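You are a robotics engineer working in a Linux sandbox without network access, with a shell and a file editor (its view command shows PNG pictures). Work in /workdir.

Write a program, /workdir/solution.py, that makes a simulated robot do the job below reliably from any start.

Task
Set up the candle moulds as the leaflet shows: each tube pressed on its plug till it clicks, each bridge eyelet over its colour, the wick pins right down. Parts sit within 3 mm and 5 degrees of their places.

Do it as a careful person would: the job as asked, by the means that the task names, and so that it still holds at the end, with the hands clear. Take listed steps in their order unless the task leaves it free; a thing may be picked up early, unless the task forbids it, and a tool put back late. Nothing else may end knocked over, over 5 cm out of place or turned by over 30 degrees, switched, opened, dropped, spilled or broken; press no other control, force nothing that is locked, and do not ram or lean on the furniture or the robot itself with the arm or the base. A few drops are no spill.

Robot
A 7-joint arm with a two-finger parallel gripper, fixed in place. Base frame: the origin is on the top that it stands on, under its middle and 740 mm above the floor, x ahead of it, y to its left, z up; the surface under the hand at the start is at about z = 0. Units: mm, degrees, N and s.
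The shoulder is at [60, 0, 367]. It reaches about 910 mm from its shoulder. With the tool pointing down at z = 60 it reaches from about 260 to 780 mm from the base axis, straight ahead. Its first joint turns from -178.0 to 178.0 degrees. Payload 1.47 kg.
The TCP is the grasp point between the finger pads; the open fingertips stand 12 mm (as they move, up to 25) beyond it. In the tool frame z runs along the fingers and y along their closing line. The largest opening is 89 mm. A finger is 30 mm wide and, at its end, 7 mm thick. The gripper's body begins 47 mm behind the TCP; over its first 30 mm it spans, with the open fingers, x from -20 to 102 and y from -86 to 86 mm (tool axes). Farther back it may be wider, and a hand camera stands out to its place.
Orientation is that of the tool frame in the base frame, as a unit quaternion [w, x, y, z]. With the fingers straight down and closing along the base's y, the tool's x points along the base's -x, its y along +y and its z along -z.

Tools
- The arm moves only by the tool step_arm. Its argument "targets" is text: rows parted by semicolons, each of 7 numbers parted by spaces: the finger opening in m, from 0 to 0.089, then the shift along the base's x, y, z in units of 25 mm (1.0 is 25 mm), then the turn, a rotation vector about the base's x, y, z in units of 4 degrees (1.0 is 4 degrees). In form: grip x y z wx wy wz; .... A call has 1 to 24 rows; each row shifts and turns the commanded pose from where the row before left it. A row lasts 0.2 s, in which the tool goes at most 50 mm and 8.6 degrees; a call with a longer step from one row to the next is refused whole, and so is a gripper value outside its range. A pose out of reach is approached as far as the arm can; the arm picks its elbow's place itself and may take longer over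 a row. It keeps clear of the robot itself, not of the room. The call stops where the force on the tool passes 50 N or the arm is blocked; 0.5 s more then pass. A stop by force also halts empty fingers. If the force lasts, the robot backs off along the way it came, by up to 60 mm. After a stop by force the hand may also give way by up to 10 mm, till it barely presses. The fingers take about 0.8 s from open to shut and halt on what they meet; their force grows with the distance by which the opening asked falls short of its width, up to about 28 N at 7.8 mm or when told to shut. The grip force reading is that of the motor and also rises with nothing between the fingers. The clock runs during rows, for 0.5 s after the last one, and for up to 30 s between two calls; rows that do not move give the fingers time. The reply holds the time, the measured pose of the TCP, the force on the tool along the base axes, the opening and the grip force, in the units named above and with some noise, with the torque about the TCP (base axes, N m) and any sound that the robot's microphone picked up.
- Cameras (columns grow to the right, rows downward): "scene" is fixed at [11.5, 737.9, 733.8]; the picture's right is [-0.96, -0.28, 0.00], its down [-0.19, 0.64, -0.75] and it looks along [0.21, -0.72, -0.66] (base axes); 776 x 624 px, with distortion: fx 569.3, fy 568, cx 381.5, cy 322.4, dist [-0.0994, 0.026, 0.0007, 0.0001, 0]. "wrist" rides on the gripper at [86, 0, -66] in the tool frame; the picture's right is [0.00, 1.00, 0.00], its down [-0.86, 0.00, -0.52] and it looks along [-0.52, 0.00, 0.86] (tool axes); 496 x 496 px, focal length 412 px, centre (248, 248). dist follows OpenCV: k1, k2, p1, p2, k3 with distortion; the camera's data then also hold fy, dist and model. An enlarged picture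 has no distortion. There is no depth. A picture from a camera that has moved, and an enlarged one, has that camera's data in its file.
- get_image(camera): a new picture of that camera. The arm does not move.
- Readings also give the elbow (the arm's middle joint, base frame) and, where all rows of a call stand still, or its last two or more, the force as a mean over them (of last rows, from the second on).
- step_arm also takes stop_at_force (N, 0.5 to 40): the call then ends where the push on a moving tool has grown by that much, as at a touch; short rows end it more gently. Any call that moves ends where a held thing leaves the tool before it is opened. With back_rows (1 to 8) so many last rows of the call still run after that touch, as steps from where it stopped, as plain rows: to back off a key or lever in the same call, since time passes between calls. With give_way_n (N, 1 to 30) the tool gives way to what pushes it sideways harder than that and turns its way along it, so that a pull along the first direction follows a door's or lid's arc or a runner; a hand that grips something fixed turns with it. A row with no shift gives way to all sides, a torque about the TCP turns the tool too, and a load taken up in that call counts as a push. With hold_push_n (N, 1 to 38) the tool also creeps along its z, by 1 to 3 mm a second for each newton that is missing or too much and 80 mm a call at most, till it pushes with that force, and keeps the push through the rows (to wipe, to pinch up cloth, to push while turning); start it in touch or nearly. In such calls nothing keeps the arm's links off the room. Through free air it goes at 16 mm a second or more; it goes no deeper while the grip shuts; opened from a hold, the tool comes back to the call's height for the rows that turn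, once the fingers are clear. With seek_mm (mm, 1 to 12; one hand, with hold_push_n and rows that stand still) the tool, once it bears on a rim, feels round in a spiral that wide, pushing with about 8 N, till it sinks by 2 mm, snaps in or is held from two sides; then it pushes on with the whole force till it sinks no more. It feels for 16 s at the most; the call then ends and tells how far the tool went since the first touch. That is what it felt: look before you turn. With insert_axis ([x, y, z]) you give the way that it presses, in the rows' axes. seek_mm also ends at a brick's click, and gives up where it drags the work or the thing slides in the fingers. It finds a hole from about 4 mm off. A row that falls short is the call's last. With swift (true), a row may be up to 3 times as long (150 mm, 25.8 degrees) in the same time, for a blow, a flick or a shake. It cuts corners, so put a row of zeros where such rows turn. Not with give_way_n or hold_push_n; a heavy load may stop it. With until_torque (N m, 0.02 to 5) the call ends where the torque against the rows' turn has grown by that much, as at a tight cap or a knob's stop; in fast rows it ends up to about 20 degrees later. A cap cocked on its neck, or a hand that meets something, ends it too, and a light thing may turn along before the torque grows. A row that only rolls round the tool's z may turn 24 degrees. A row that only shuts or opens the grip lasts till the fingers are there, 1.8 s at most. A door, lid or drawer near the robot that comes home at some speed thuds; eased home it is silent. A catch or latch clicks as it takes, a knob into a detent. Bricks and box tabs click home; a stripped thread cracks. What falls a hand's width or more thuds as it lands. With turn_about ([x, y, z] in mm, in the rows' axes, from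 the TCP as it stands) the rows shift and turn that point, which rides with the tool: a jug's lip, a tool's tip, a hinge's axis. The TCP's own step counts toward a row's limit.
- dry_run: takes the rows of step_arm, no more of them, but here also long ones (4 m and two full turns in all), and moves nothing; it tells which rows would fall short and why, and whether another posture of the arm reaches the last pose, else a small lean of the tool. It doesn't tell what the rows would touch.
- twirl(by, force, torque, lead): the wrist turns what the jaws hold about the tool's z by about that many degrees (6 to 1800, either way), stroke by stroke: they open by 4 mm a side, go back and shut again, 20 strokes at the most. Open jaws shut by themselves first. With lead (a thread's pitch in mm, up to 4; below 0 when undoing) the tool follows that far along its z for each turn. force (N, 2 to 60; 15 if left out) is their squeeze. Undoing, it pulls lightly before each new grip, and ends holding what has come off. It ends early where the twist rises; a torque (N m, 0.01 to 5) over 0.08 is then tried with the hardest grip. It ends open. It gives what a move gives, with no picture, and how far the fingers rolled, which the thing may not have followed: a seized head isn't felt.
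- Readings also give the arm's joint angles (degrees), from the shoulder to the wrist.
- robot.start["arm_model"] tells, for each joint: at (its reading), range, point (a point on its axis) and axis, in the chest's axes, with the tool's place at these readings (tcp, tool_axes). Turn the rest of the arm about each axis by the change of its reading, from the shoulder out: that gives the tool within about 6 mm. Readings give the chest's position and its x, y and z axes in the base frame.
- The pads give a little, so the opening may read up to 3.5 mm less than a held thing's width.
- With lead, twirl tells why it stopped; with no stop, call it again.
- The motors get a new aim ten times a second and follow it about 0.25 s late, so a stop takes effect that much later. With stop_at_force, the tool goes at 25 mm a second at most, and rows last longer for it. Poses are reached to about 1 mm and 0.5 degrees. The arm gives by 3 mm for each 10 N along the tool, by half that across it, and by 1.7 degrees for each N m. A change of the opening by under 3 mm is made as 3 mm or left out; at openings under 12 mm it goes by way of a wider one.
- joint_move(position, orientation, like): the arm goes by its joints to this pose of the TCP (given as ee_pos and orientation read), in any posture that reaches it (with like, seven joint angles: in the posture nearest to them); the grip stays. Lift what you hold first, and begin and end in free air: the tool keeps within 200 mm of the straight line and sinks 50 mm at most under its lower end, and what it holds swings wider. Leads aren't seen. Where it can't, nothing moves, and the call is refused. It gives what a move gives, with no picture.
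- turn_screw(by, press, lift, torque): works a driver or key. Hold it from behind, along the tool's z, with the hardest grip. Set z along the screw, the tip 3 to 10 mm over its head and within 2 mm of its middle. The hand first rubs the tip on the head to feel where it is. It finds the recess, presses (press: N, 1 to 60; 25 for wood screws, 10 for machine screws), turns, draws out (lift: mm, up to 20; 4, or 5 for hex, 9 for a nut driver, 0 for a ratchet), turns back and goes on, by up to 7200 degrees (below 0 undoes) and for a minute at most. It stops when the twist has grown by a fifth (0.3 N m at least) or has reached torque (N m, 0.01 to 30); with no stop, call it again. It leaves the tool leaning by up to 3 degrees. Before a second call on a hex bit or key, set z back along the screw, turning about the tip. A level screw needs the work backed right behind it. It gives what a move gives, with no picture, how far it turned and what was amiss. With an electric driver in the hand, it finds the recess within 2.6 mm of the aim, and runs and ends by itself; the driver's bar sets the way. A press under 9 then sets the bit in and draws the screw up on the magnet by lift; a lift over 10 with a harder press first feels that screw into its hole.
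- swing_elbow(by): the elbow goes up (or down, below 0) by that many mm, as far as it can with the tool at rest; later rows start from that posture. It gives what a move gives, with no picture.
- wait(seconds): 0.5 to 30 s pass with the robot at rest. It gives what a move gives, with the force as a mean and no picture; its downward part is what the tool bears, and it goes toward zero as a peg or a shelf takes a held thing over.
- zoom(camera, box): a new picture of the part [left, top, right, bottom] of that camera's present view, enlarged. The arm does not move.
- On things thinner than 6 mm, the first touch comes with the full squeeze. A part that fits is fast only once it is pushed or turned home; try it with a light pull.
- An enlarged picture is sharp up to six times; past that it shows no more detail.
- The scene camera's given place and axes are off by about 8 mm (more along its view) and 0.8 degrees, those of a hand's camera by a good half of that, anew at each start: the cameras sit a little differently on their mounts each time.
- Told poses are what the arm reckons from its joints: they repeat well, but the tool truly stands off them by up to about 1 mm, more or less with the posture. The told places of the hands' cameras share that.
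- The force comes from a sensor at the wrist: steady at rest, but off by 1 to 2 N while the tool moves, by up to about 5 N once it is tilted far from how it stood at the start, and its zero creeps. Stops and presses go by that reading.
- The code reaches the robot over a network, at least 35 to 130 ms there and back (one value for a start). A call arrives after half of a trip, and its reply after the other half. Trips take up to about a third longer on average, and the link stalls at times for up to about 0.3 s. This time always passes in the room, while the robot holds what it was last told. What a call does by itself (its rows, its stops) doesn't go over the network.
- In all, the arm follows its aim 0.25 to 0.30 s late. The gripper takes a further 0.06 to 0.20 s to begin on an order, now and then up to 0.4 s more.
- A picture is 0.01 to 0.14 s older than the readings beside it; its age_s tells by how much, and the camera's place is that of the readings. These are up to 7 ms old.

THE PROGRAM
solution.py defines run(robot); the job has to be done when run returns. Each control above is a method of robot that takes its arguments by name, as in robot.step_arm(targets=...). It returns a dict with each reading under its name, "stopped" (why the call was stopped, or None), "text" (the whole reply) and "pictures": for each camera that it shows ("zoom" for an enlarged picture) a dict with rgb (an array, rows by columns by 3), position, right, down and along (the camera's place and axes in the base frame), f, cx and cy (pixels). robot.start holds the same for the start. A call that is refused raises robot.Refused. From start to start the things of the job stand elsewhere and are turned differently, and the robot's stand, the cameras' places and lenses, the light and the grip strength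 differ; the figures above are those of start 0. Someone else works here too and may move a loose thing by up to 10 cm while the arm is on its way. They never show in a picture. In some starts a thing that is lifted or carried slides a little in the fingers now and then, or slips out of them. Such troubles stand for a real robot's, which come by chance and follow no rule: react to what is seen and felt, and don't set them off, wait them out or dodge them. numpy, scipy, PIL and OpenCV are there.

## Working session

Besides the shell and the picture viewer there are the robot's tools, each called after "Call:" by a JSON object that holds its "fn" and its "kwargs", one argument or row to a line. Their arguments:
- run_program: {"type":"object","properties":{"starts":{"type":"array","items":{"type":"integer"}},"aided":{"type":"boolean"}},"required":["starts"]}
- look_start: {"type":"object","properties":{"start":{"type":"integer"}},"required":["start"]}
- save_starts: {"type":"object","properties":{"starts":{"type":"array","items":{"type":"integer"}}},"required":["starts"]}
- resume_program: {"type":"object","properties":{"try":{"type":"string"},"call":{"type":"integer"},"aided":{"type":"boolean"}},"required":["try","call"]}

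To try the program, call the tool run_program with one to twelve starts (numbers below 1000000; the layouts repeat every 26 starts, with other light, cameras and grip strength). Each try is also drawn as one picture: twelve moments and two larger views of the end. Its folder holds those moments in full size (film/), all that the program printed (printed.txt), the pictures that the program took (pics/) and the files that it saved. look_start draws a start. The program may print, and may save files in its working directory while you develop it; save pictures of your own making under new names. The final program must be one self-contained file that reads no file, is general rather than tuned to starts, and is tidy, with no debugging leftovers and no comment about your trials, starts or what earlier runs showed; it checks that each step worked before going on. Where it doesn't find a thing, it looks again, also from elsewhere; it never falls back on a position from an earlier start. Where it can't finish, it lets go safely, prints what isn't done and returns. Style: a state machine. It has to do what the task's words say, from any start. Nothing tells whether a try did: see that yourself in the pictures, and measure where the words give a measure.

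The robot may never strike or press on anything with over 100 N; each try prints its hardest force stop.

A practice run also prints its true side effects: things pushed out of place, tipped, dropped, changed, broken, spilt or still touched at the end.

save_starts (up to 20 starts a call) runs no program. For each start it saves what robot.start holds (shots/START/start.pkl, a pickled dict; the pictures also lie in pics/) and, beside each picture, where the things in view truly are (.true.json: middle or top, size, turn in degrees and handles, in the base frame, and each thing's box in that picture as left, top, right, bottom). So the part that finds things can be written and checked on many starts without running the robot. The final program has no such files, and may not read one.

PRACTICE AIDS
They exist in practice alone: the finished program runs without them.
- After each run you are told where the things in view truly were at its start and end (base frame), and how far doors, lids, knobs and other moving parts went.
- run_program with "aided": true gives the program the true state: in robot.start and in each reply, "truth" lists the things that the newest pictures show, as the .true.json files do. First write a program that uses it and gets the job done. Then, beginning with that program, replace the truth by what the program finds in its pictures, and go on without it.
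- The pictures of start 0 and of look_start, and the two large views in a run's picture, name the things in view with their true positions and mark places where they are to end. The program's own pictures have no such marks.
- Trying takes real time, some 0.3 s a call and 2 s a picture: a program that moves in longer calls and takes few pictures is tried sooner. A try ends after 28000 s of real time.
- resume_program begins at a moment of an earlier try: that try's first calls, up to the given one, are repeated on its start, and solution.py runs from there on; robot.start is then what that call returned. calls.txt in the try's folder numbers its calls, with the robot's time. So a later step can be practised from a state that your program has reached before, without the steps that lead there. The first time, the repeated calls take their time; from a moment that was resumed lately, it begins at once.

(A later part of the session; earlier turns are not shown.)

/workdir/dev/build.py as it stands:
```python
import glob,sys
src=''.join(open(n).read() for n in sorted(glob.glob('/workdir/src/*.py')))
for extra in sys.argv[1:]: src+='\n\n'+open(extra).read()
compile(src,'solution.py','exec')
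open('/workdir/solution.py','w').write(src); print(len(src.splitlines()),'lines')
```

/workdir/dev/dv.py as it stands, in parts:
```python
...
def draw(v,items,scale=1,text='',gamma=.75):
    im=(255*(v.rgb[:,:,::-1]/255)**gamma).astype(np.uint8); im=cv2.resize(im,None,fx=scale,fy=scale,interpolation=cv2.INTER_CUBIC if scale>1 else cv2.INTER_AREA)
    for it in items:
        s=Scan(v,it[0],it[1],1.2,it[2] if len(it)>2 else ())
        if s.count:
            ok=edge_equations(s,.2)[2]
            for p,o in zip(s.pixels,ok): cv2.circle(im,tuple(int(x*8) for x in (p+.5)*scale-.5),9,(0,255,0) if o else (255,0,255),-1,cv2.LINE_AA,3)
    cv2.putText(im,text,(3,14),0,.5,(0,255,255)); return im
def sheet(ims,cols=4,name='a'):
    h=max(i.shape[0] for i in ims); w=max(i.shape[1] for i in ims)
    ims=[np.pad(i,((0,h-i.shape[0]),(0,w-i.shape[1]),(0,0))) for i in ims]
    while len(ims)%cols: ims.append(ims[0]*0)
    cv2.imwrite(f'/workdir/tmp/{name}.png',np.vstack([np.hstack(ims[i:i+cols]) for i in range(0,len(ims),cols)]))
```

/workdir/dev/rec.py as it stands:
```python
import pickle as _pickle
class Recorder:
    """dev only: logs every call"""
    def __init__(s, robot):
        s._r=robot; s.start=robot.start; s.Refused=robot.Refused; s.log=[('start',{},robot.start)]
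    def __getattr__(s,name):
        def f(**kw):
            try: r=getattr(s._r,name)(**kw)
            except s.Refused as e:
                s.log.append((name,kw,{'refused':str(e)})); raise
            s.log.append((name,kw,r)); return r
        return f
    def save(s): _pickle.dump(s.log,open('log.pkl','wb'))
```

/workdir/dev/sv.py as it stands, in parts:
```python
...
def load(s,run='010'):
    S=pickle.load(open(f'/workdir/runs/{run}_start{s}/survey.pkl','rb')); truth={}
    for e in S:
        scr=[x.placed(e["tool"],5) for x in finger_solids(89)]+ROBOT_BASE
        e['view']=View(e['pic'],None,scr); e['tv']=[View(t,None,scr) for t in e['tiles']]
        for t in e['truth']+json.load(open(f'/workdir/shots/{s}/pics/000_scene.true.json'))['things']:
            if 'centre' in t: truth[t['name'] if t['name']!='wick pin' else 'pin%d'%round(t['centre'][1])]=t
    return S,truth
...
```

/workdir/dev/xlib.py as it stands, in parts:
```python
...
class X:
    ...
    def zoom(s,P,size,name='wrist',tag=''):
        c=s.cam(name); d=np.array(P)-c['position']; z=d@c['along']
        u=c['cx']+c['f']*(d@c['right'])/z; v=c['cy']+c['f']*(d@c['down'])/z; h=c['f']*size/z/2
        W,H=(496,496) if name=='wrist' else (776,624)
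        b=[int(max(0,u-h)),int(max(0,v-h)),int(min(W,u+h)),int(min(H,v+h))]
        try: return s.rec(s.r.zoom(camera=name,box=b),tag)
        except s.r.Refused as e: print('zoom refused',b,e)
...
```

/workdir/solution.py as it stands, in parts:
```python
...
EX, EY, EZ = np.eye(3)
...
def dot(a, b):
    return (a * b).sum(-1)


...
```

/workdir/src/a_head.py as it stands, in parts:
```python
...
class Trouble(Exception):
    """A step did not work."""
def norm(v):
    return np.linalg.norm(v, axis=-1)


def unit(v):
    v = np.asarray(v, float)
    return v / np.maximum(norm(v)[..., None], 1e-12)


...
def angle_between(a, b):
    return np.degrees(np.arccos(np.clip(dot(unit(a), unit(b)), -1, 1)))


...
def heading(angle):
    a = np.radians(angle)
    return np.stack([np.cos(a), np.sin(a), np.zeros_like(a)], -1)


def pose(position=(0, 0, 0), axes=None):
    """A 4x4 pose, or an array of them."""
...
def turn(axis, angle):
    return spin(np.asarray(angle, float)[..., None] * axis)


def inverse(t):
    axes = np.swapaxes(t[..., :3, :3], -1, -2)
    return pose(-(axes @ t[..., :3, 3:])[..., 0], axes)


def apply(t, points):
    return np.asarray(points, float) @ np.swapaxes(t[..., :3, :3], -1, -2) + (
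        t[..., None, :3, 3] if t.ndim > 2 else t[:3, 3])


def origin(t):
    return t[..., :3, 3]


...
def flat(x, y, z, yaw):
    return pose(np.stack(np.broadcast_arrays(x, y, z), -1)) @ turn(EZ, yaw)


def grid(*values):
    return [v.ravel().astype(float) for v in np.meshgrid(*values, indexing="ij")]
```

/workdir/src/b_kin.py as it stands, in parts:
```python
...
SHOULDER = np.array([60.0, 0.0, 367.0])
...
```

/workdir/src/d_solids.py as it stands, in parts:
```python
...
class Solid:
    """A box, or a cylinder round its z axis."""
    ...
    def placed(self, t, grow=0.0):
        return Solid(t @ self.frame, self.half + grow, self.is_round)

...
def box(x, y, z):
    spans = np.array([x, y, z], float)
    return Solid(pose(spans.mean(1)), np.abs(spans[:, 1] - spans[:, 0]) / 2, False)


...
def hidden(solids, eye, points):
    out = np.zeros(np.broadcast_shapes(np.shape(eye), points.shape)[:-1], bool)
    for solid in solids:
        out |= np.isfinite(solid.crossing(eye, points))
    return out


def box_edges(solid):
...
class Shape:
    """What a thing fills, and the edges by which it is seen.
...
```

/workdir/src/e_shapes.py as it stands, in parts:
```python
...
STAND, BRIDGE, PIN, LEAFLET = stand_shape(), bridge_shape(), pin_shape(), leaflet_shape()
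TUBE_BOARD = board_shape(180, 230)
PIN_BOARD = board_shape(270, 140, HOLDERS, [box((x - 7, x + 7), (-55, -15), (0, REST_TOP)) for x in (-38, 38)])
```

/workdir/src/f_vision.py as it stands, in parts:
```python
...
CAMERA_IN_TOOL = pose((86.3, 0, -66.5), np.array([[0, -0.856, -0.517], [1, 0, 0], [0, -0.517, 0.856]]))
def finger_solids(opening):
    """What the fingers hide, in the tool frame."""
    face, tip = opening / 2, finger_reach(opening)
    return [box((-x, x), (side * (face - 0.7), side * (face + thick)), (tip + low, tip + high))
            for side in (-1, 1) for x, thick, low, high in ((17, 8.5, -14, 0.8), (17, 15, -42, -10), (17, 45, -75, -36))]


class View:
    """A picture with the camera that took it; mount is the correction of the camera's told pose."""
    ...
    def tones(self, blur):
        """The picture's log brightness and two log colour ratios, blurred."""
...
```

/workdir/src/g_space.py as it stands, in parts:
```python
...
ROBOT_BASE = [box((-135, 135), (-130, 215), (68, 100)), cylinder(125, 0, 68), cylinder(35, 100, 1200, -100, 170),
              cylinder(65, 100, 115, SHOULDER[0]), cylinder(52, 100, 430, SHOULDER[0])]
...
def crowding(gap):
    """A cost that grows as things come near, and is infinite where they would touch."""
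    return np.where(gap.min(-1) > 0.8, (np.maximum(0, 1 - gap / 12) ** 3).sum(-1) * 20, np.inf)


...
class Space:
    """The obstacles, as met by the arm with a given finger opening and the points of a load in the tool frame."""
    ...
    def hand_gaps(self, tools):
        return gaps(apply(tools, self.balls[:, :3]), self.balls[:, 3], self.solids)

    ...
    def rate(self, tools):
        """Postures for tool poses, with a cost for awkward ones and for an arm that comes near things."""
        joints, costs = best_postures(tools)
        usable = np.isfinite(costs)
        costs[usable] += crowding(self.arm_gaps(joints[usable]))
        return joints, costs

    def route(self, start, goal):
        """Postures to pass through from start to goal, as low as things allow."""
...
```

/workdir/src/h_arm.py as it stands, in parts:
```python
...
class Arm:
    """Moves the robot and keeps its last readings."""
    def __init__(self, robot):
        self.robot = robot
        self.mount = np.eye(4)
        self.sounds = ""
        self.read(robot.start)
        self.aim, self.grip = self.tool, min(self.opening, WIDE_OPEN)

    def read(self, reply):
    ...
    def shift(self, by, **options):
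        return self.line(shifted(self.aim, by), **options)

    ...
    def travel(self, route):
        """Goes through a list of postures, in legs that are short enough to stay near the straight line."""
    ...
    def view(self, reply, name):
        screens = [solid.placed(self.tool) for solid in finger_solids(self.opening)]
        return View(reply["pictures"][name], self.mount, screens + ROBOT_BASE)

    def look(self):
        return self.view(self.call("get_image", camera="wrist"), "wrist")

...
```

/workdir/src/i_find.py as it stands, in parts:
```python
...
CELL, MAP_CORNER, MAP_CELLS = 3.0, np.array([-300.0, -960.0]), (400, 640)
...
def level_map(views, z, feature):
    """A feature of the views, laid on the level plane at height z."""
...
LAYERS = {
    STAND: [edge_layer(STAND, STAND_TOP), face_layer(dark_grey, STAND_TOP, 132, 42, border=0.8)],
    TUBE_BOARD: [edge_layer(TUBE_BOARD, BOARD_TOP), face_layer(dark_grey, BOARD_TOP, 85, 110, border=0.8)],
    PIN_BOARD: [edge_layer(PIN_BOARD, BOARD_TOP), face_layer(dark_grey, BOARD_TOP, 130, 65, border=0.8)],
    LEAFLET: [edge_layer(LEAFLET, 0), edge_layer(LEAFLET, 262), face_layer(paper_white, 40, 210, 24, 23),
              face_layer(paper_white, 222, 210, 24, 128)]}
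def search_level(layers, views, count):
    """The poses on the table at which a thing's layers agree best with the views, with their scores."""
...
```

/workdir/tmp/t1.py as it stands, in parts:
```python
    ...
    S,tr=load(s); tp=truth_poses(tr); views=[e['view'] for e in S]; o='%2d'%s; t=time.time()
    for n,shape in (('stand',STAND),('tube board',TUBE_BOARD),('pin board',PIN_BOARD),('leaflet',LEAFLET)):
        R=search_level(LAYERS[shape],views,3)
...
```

View /workdir/tmp/a.png

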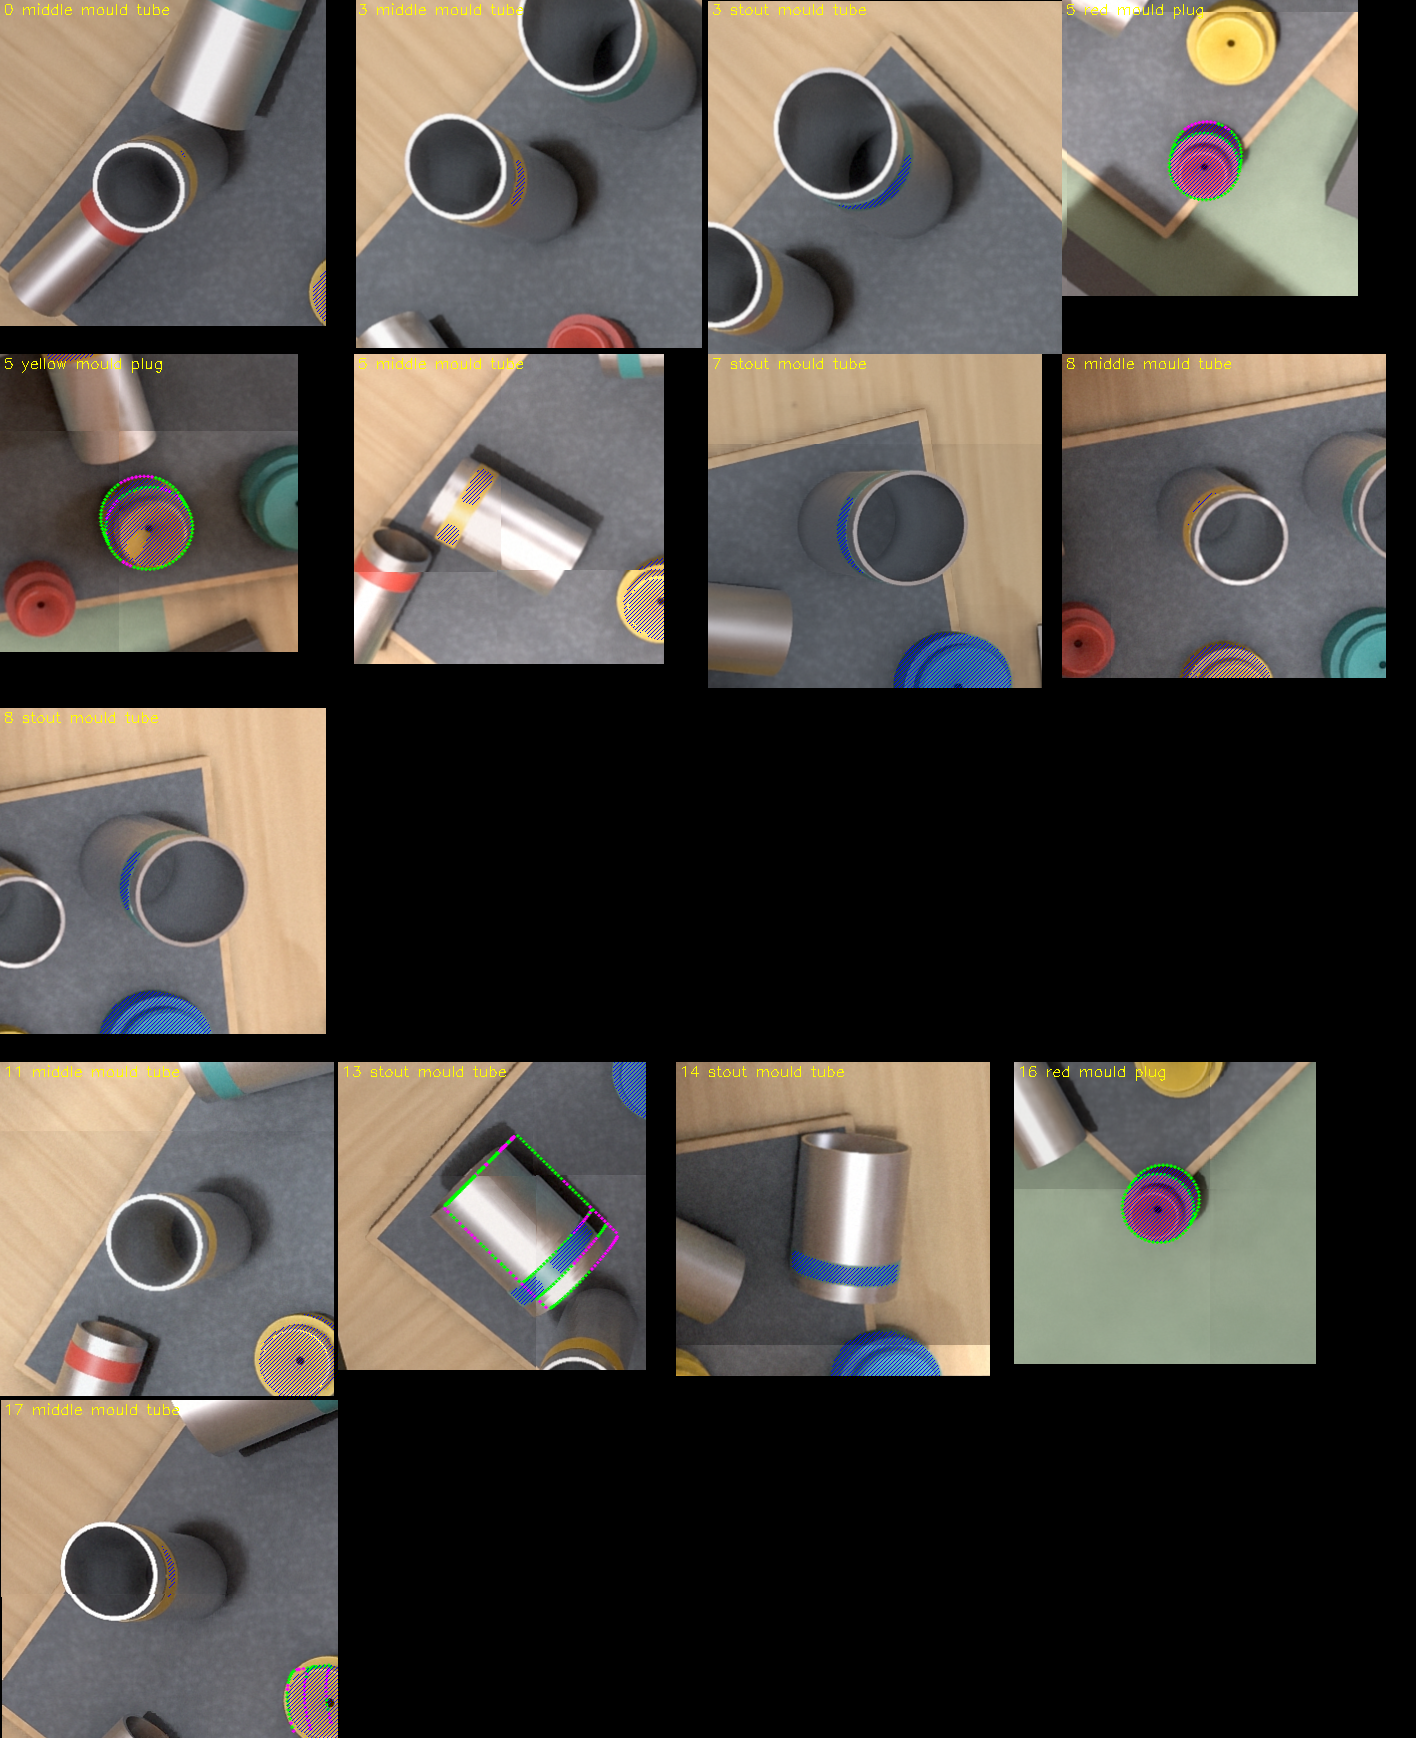

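```bash
cd /workdir && cat >> src/i_find.py <<'E'


def find_furniture(views):
    """The likeliest poses of the leaflet, the stand and the two boards, none on top of another."""
    shapes = (STAND, TUBE_BOARD, PIN_BOARD)
    choices = [choice for choice in itertools.product(*(search_level(LAYERS[shape], views, 5) for shape in shapes))
               if all(norm(origin(a[0]) - origin(b[0])) > 150 for a, b in itertools.combinations(choice, 2))]
    if not choices:
        raise Trouble("the stand and the boards were not found")
    found = dict(zip(shapes, max(choices, key=lambda choice: sum(score for _, score in choice))))
    found[LEAFLET] = search_level(LAYERS[LEAFLET], views, 1)[0]
    return found


def find_clutter(views):
    """Boxes round the large heaps of coloured cloth."""
    def vivid(tones):
        return ((tones[..., 2] > 0.22) | (tones[..., 1] < -0.35)).astype(float)

    mask = ndimage.binary_opening(ndimage.binary_closing(level_map(views, 45, vivid) > 0.5, iterations=3), iterations=4)
    labels, count = ndimage.label(mask)
    heaps = []
    for label in range(1, count + 1):
        points = np.argwhere(labels == label) * CELL + MAP_CORNER
        if len(points) * CELL ** 2 > 5000:
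            (x, y), (length, width), yaw = cv2.minAreaRect(points.astype(np.float32))
            heaps.append(Solid(flat(x, y, 38, yaw), (length / 2 + 18, width / 2 + 18, 38), False))
    return heaps


def find_bare_table(views):
    """Places where the table lies bare all round."""
    def wood_or_mat(tones):
        return ((tones[..., 2] < -0.12) & (tones[..., 2] > -0.6)).astype(float)

    clear = ndimage.distance_transform_edt(level_map(views, 0, wood_or_mat) > 0.5) * CELL
    cells = np.argwhere(clear[::10, ::10] > 55) * 10
    return np.column_stack([cells * CELL + MAP_CORNER, np.zeros(len(cells))])
E
cat > src/k_world.py <<'E'


# ---------------------------------------------------------------- what is known of the table

class World:
    """Where the things are, by name, as last seen."""

    def __init__(self):
        self.shapes, self.poses = {}, {}
        self.clutter = [box((-1500, 1500), (-1500, 1500), (0, 300))]
        self.bare_spots = np.zeros((0, 3))

    def put(self, name, shape, at):
        self.shapes[name], self.poses[name] = shape, at

    def forget(self, name):
        self.poses.pop(name, None)

    def solids(self, without=()):
        return [solid.placed(at) for name, at in self.poses.items() if name not in without
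                for solid in self.shapes[name].solids]

    def obstacles(self, without=()):
        """The things' solids, with room round the leaflet, and the clutter."""
        leaflet = [solid.placed(self.poses["leaflet"], 8) for solid in LEAFLET.solids] if "leaflet" in self.poses else []
        return self.solids((*without, "leaflet")) + leaflet + self.clutter

    def wall(self):
        """Bounds the hand's way past the end of the work, where nothing has been looked at."""
        board = self.poses["pin board"]
        side = np.sign(dot(origin(board) - origin(self.poses["stand"]), board[:3, 0]))
        return box((side * 300, side * 900), (-900, 900), (0, 1500)).placed(board)


def camera_poses(eyes, target, rolls):
    """Tool poses that point the camera from each eye at the target, rolled about its line of sight."""
    ahead = unit(target - eyes)
    right = unit(np.cross(ahead, EX))
    cameras = pose(eyes, np.stack([right, np.cross(ahead, right), ahead], -1))
    return (cameras[:, None] @ turn(EZ, rolls) @ inverse(CAMERA_IN_TOOL)).reshape(-1, 4, 4)


def choose_viewpoint(space, joints_now, eyes, points, blockers, eye_costs=0.0):
    """The posture that shows most of the points from one of the eyes."""
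    rolls = np.arange(0, 360, 20.0)
    tools = camera_poses(eyes, points.mean(0), rolls)
    unseen = hidden(ROBOT_BASE + blockers, eyes[:, None], points)
    local = apply(inverse(tools[:1] @ CAMERA_IN_TOOL), points)
    local = apply(inverse(tools @ CAMERA_IN_TOOL), points)
    slopes = local[..., :2] / local[..., 2:]
    unseen = (np.repeat(unseen, len(rolls), 0) | (np.abs(slopes).max(-1) > 0.57)
              | ((slopes[..., 1] > 0.18) & (np.abs(slopes[..., 0]) > 0.3)))
    joints, costs = space.rate(tools)
    costs += 25 * unseen.mean(1) + np.repeat(eye_costs + np.zeros(len(eyes)), len(rolls))
    costs += crowding(space.hand_gaps(tools) / 3) + np.nan_to_num(norm(joints - joints_now)) / 150
    if not np.isfinite(costs.min()):
        raise Trouble("there is no place to look from")
    return joints[costs.argmin()]
E
sed -i '/tools\[:1\] @ CAMERA_IN_TOOL/d' src/k_world.py
cat > tmp/survey.py <<'E'
class J0:
    def __init__(self, robot):
        self.arm, self.world = Arm(robot), World()
    def space(self):
        return Space(self.world.obstacles(), self.arm.grip)
    def go(self, joints):
        self.arm.travel(self.space().route(self.arm.joints, joints))
    def tour(self, points, distance, count):
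        target, used = points.mean(0), []
        lean, azimuth, far = grid((15, 27, 38), np.arange(0, 360, 20), (1.0, 1.3))
        directions = heading(azimuth) * np.sin(np.radians(lean))[:, None] + np.cos(np.radians(lean))[:, None] * EZ
        eyes = target + distance * far[:, None] * directions
        for _ in range(count):
            costs = (38 - lean) / 8 + (far - 1) * 8 + sum(np.maximum(0, 50 - angle_between(directions, d)) / 4 for d in used)
            self.go(choose_viewpoint(self.space(), self.arm.joints, eyes, points, self.world.solids([n for n in self.world.poses if n!='leaflet']), costs))
            view = self.arm.look()
            used.append(view.eye - target)
            yield view

def run(robot):
    robot=Recorder(robot); out={}
    try:
        j=J0(robot); arm=j.arm; W=j.world
        arm.shift((0,0,420-arm.tool[2,3]),step=40)
        az=[-85,-42,0,42,85]
        if arm.joints[0]>0: az=az[::-1]
        views=[]
        for a in az:
            target=SHOULDER*[1,1,0]+430*heading(a)
            eyes=SHOULDER*[1,1,0]+np.array([[440],[500]])*heading(0.27*a)+620*EZ
            x,y=grid(np.linspace(-220,220,5),np.linspace(-220,220,5))
            j.go(choose_viewpoint(j.space(),arm.joints,eyes,target+apply(turn(EZ,a),np.c_[x,y,0*x]),[]))
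            views.append(arm.look())
        out['survey']=views
        F=find_furniture(views)
        for n,sh in (('stand',STAND),('tube board',TUBE_BOARD),('pin board',PIN_BOARD),('leaflet',LEAFLET)):
            W.put(n,sh,F[sh][0])
        print([round(float(F[sh][1]),2) for sh in F])
        W.clutter=find_clutter(views)+[W.wall(),box((-1500,1500),(-1500,1500),(0,125))]
        out['F']=dict(W.poses); out['clutter']=[(c.frame,c.half) for c in W.clutter]
        def rect(n,hx,hy,z):
            x,y=grid(np.linspace(-hx,hx,5),np.linspace(-hy,hy,5)); return apply(W.poses[n],np.c_[x,y,0*x+z])
        for n,P,d,c in (('stand',rect('stand',125,35,40),310,3),('tube board',rect('tube board',105,125,25),360,3),('pin board',rect('pin board',125,45,40),340,2)):
            out[n]=[]
            for v in j.tour(P,d,c):
                out[n].append([v]+[arm.view(robot.zoom(camera='wrist',box=[i,k,i+260,k+260]),'zoom') for i in (0,236) for k in (0,236)])
    except Trouble as e: print(e)
    def dump(v): return dict(rgb=v.rgb.astype(np.uint8),told=v.told,f=v.f,middle=v.middle,screens=[(s.frame,s.half,s.is_round) for s in v.screens])
    def deep(x): return dump(x) if isinstance(x,View) else [deep(y) for y in x] if isinstance(x,list) else x
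    out={k:deep(v) for k,v in out.items()}
    out['truth']=[t for n,kw,r in robot.log for t in r.get('truth',[])]
    _pickle.dump(out,open('survey.pkl','wb'))
E
python - <<'E'
s=open('/workdir/src/h_arm.py').read()
s=s.replace("""        screens = [solid.placed(self.tool) for solid in finger_solids(self.opening)]
""","""        slack = 0.0 if self.calibrated else 5.0
        screens = [solid.placed(self.tool, slack) for solid in finger_solids(self.opening)]
""").replace("self.mount = np.eye(4)\n","self.mount, self.calibrated = np.eye(4), False\n")
open('/workdir/src/h_arm.py','w').write(s)
E
python dev/build.py dev/rec.py tmp/survey.py
```

```text
1184 lines
```

Call:
{"fn": "run_program", "kwargs": {
  "starts": [25],
  "aided": true
}}

```text
start 25: the program ran to its end; ended at 48 s after 63 calls; force stops 0; side effects: none; picture: runs/011_start25/film.png
truly, at the start (base frame, mm): candle mould stand middle [308.0, 241.0, 62.0], turned -2.0 degrees; red mould plug middle [174.0, 432.0, 17.0], turned -162.0 degrees; wick pin middle [245.0, 5.0, 63.0], turned -83.0 degrees; yellow mould plug middle [290.0, 455.0, 19.0], turned -90.0 degrees; wick pin middle [253.0, -54.0, 63.0], turned -83.0 degrees; teal mould plug middle [386.0, 430.0, 19.0], turned 60.0 degrees; wick pin middle [261.0, -114.0, 63.0], turned -83.0 degrees; pin bridge middle [184.0, -62.0, 21.0], turned -83.0 degrees; slim mould tube middle [219.0, 508.0, 24.0], turned 9.0 degrees; middle mould tube middle [272.0, 536.0, 28.0], turned -9.0 degrees; stout mould tube middle [527.0, 486.0, 24.0], turned 149.0 degrees; leaflet middle [555.0, 240.0, 133.0], turned -90.0 degrees; pin board middle [219.0, -58.0, 27.0], turned -83.0 degrees
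truly, at the end (base frame, mm): candle mould stand middle [308.0, 241.0, 62.0], turned -2.0 degrees; red mould plug middle [174.0, 432.0, 17.0], turned -162.0 degrees; wick pin middle [245.0, 5.0, 63.0], turned -83.0 degrees; yellow mould plug middle [290.0, 455.0, 19.0], turned -90.0 degrees; wick pin middle [253.0, -54.0, 63.0], turned -83.0 degrees; teal mould plug middle [386.0, 430.0, 19.0], turned 60.0 degrees; wick pin middle [261.0, -114.0, 63.0], turned -83.0 degrees; pin bridge middle [184.0, -62.0, 21.0], turned -83.0 degrees; slim mould tube middle [219.0, 508.0, 24.0], turned 9.0 degrees; middle mould tube middle [272.0, 536.0, 28.0], turned -9.0 degrees; stout mould tube middle [527.0, 486.0, 24.0], turned 149.0 degrees; pin board middle [219.0, -58.0, 27.0], turned -83.0 degrees; teal t-shirt middle [440.0, -263.0, 30.0], its own corners (two of the hem, then the upper outer ends) [[386.0, -279.0, 1.0], [399.0, -217.0, 1.0], [422.0, -167.0, 1.0], [485.0, -280.0, 1.0]], the middle of its top edge [428.0, -212.0, 33.0], 21% lying open; banded pack of sheets middle [404.0, -568.0, 265.0], turned -177.0 degrees; banded pack of sheets middle [406.0, -568.0, 215.0], turned 178.0 degrees; banded pack of sheets middle [406.0, -568.0, 165.0], turned 177.0 degrees
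[0.96, 1.28, 1.17, 2.63]
```

```bash
cd /workdir && cat > dev/sv2.py <<'E'
exec(open('/workdir/dev/dv.py').read())
TN={'red':'slim','yellow':'middle','teal':'stout'}
def mk(d):
    if isinstance(d,list): return [mk(x) for x in d]
    T=d['told']; v=View(dict(rgb=d['rgb'],position=T[:3,3],right=T[:3,0],down=T[:3,1],along=T[:3,2],f=d['f'],cx=d['middle'][0]+.5,cy=d['middle'][1]+.5),None,[Solid(*s) for s in d['screens']]); return v
def load2(s):
    D=pickle.load(open(sorted(glob.glob(f'/workdir/runs/01[12]_start{s}/survey.pkl'))[-1],'rb'))
    for k in ('survey','stand','tube board','pin board'):
        if k in D: D[k]=mk(D[k])
    tr={}
    for t in D['truth']:
        if 'centre' in t: tr[t['name'] if t['name']!='wick pin' else 'pin%d'%round(t['centre'][1])]=t
    return D,tr
E
python - <<'E'
exec(open('/workdir/dev/sv2.py').read())
D,tr=load2(25); F=D['F']
items=[(sh,F[n]) for n,sh in (('stand',STAND),('tube board',TUBE_BOARD),('pin board',PIN_BOARD),('leaflet',LEAFLET))]
items+=[(Shape([],lines=box_edges(Solid(f,h,False))),np.eye(4)) for f,h in D['clutter'][:-2]]
ims=[draw(v,items,.7,'%s'%v.eye.round()) for v in D['survey']]+[draw(g[0],[],.7,'%s'%g[0].eye.round()) for k in ('stand','tube board','pin board') for g in D[k]]
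sheet(ims,5)
E
```

```text
(no output)
```

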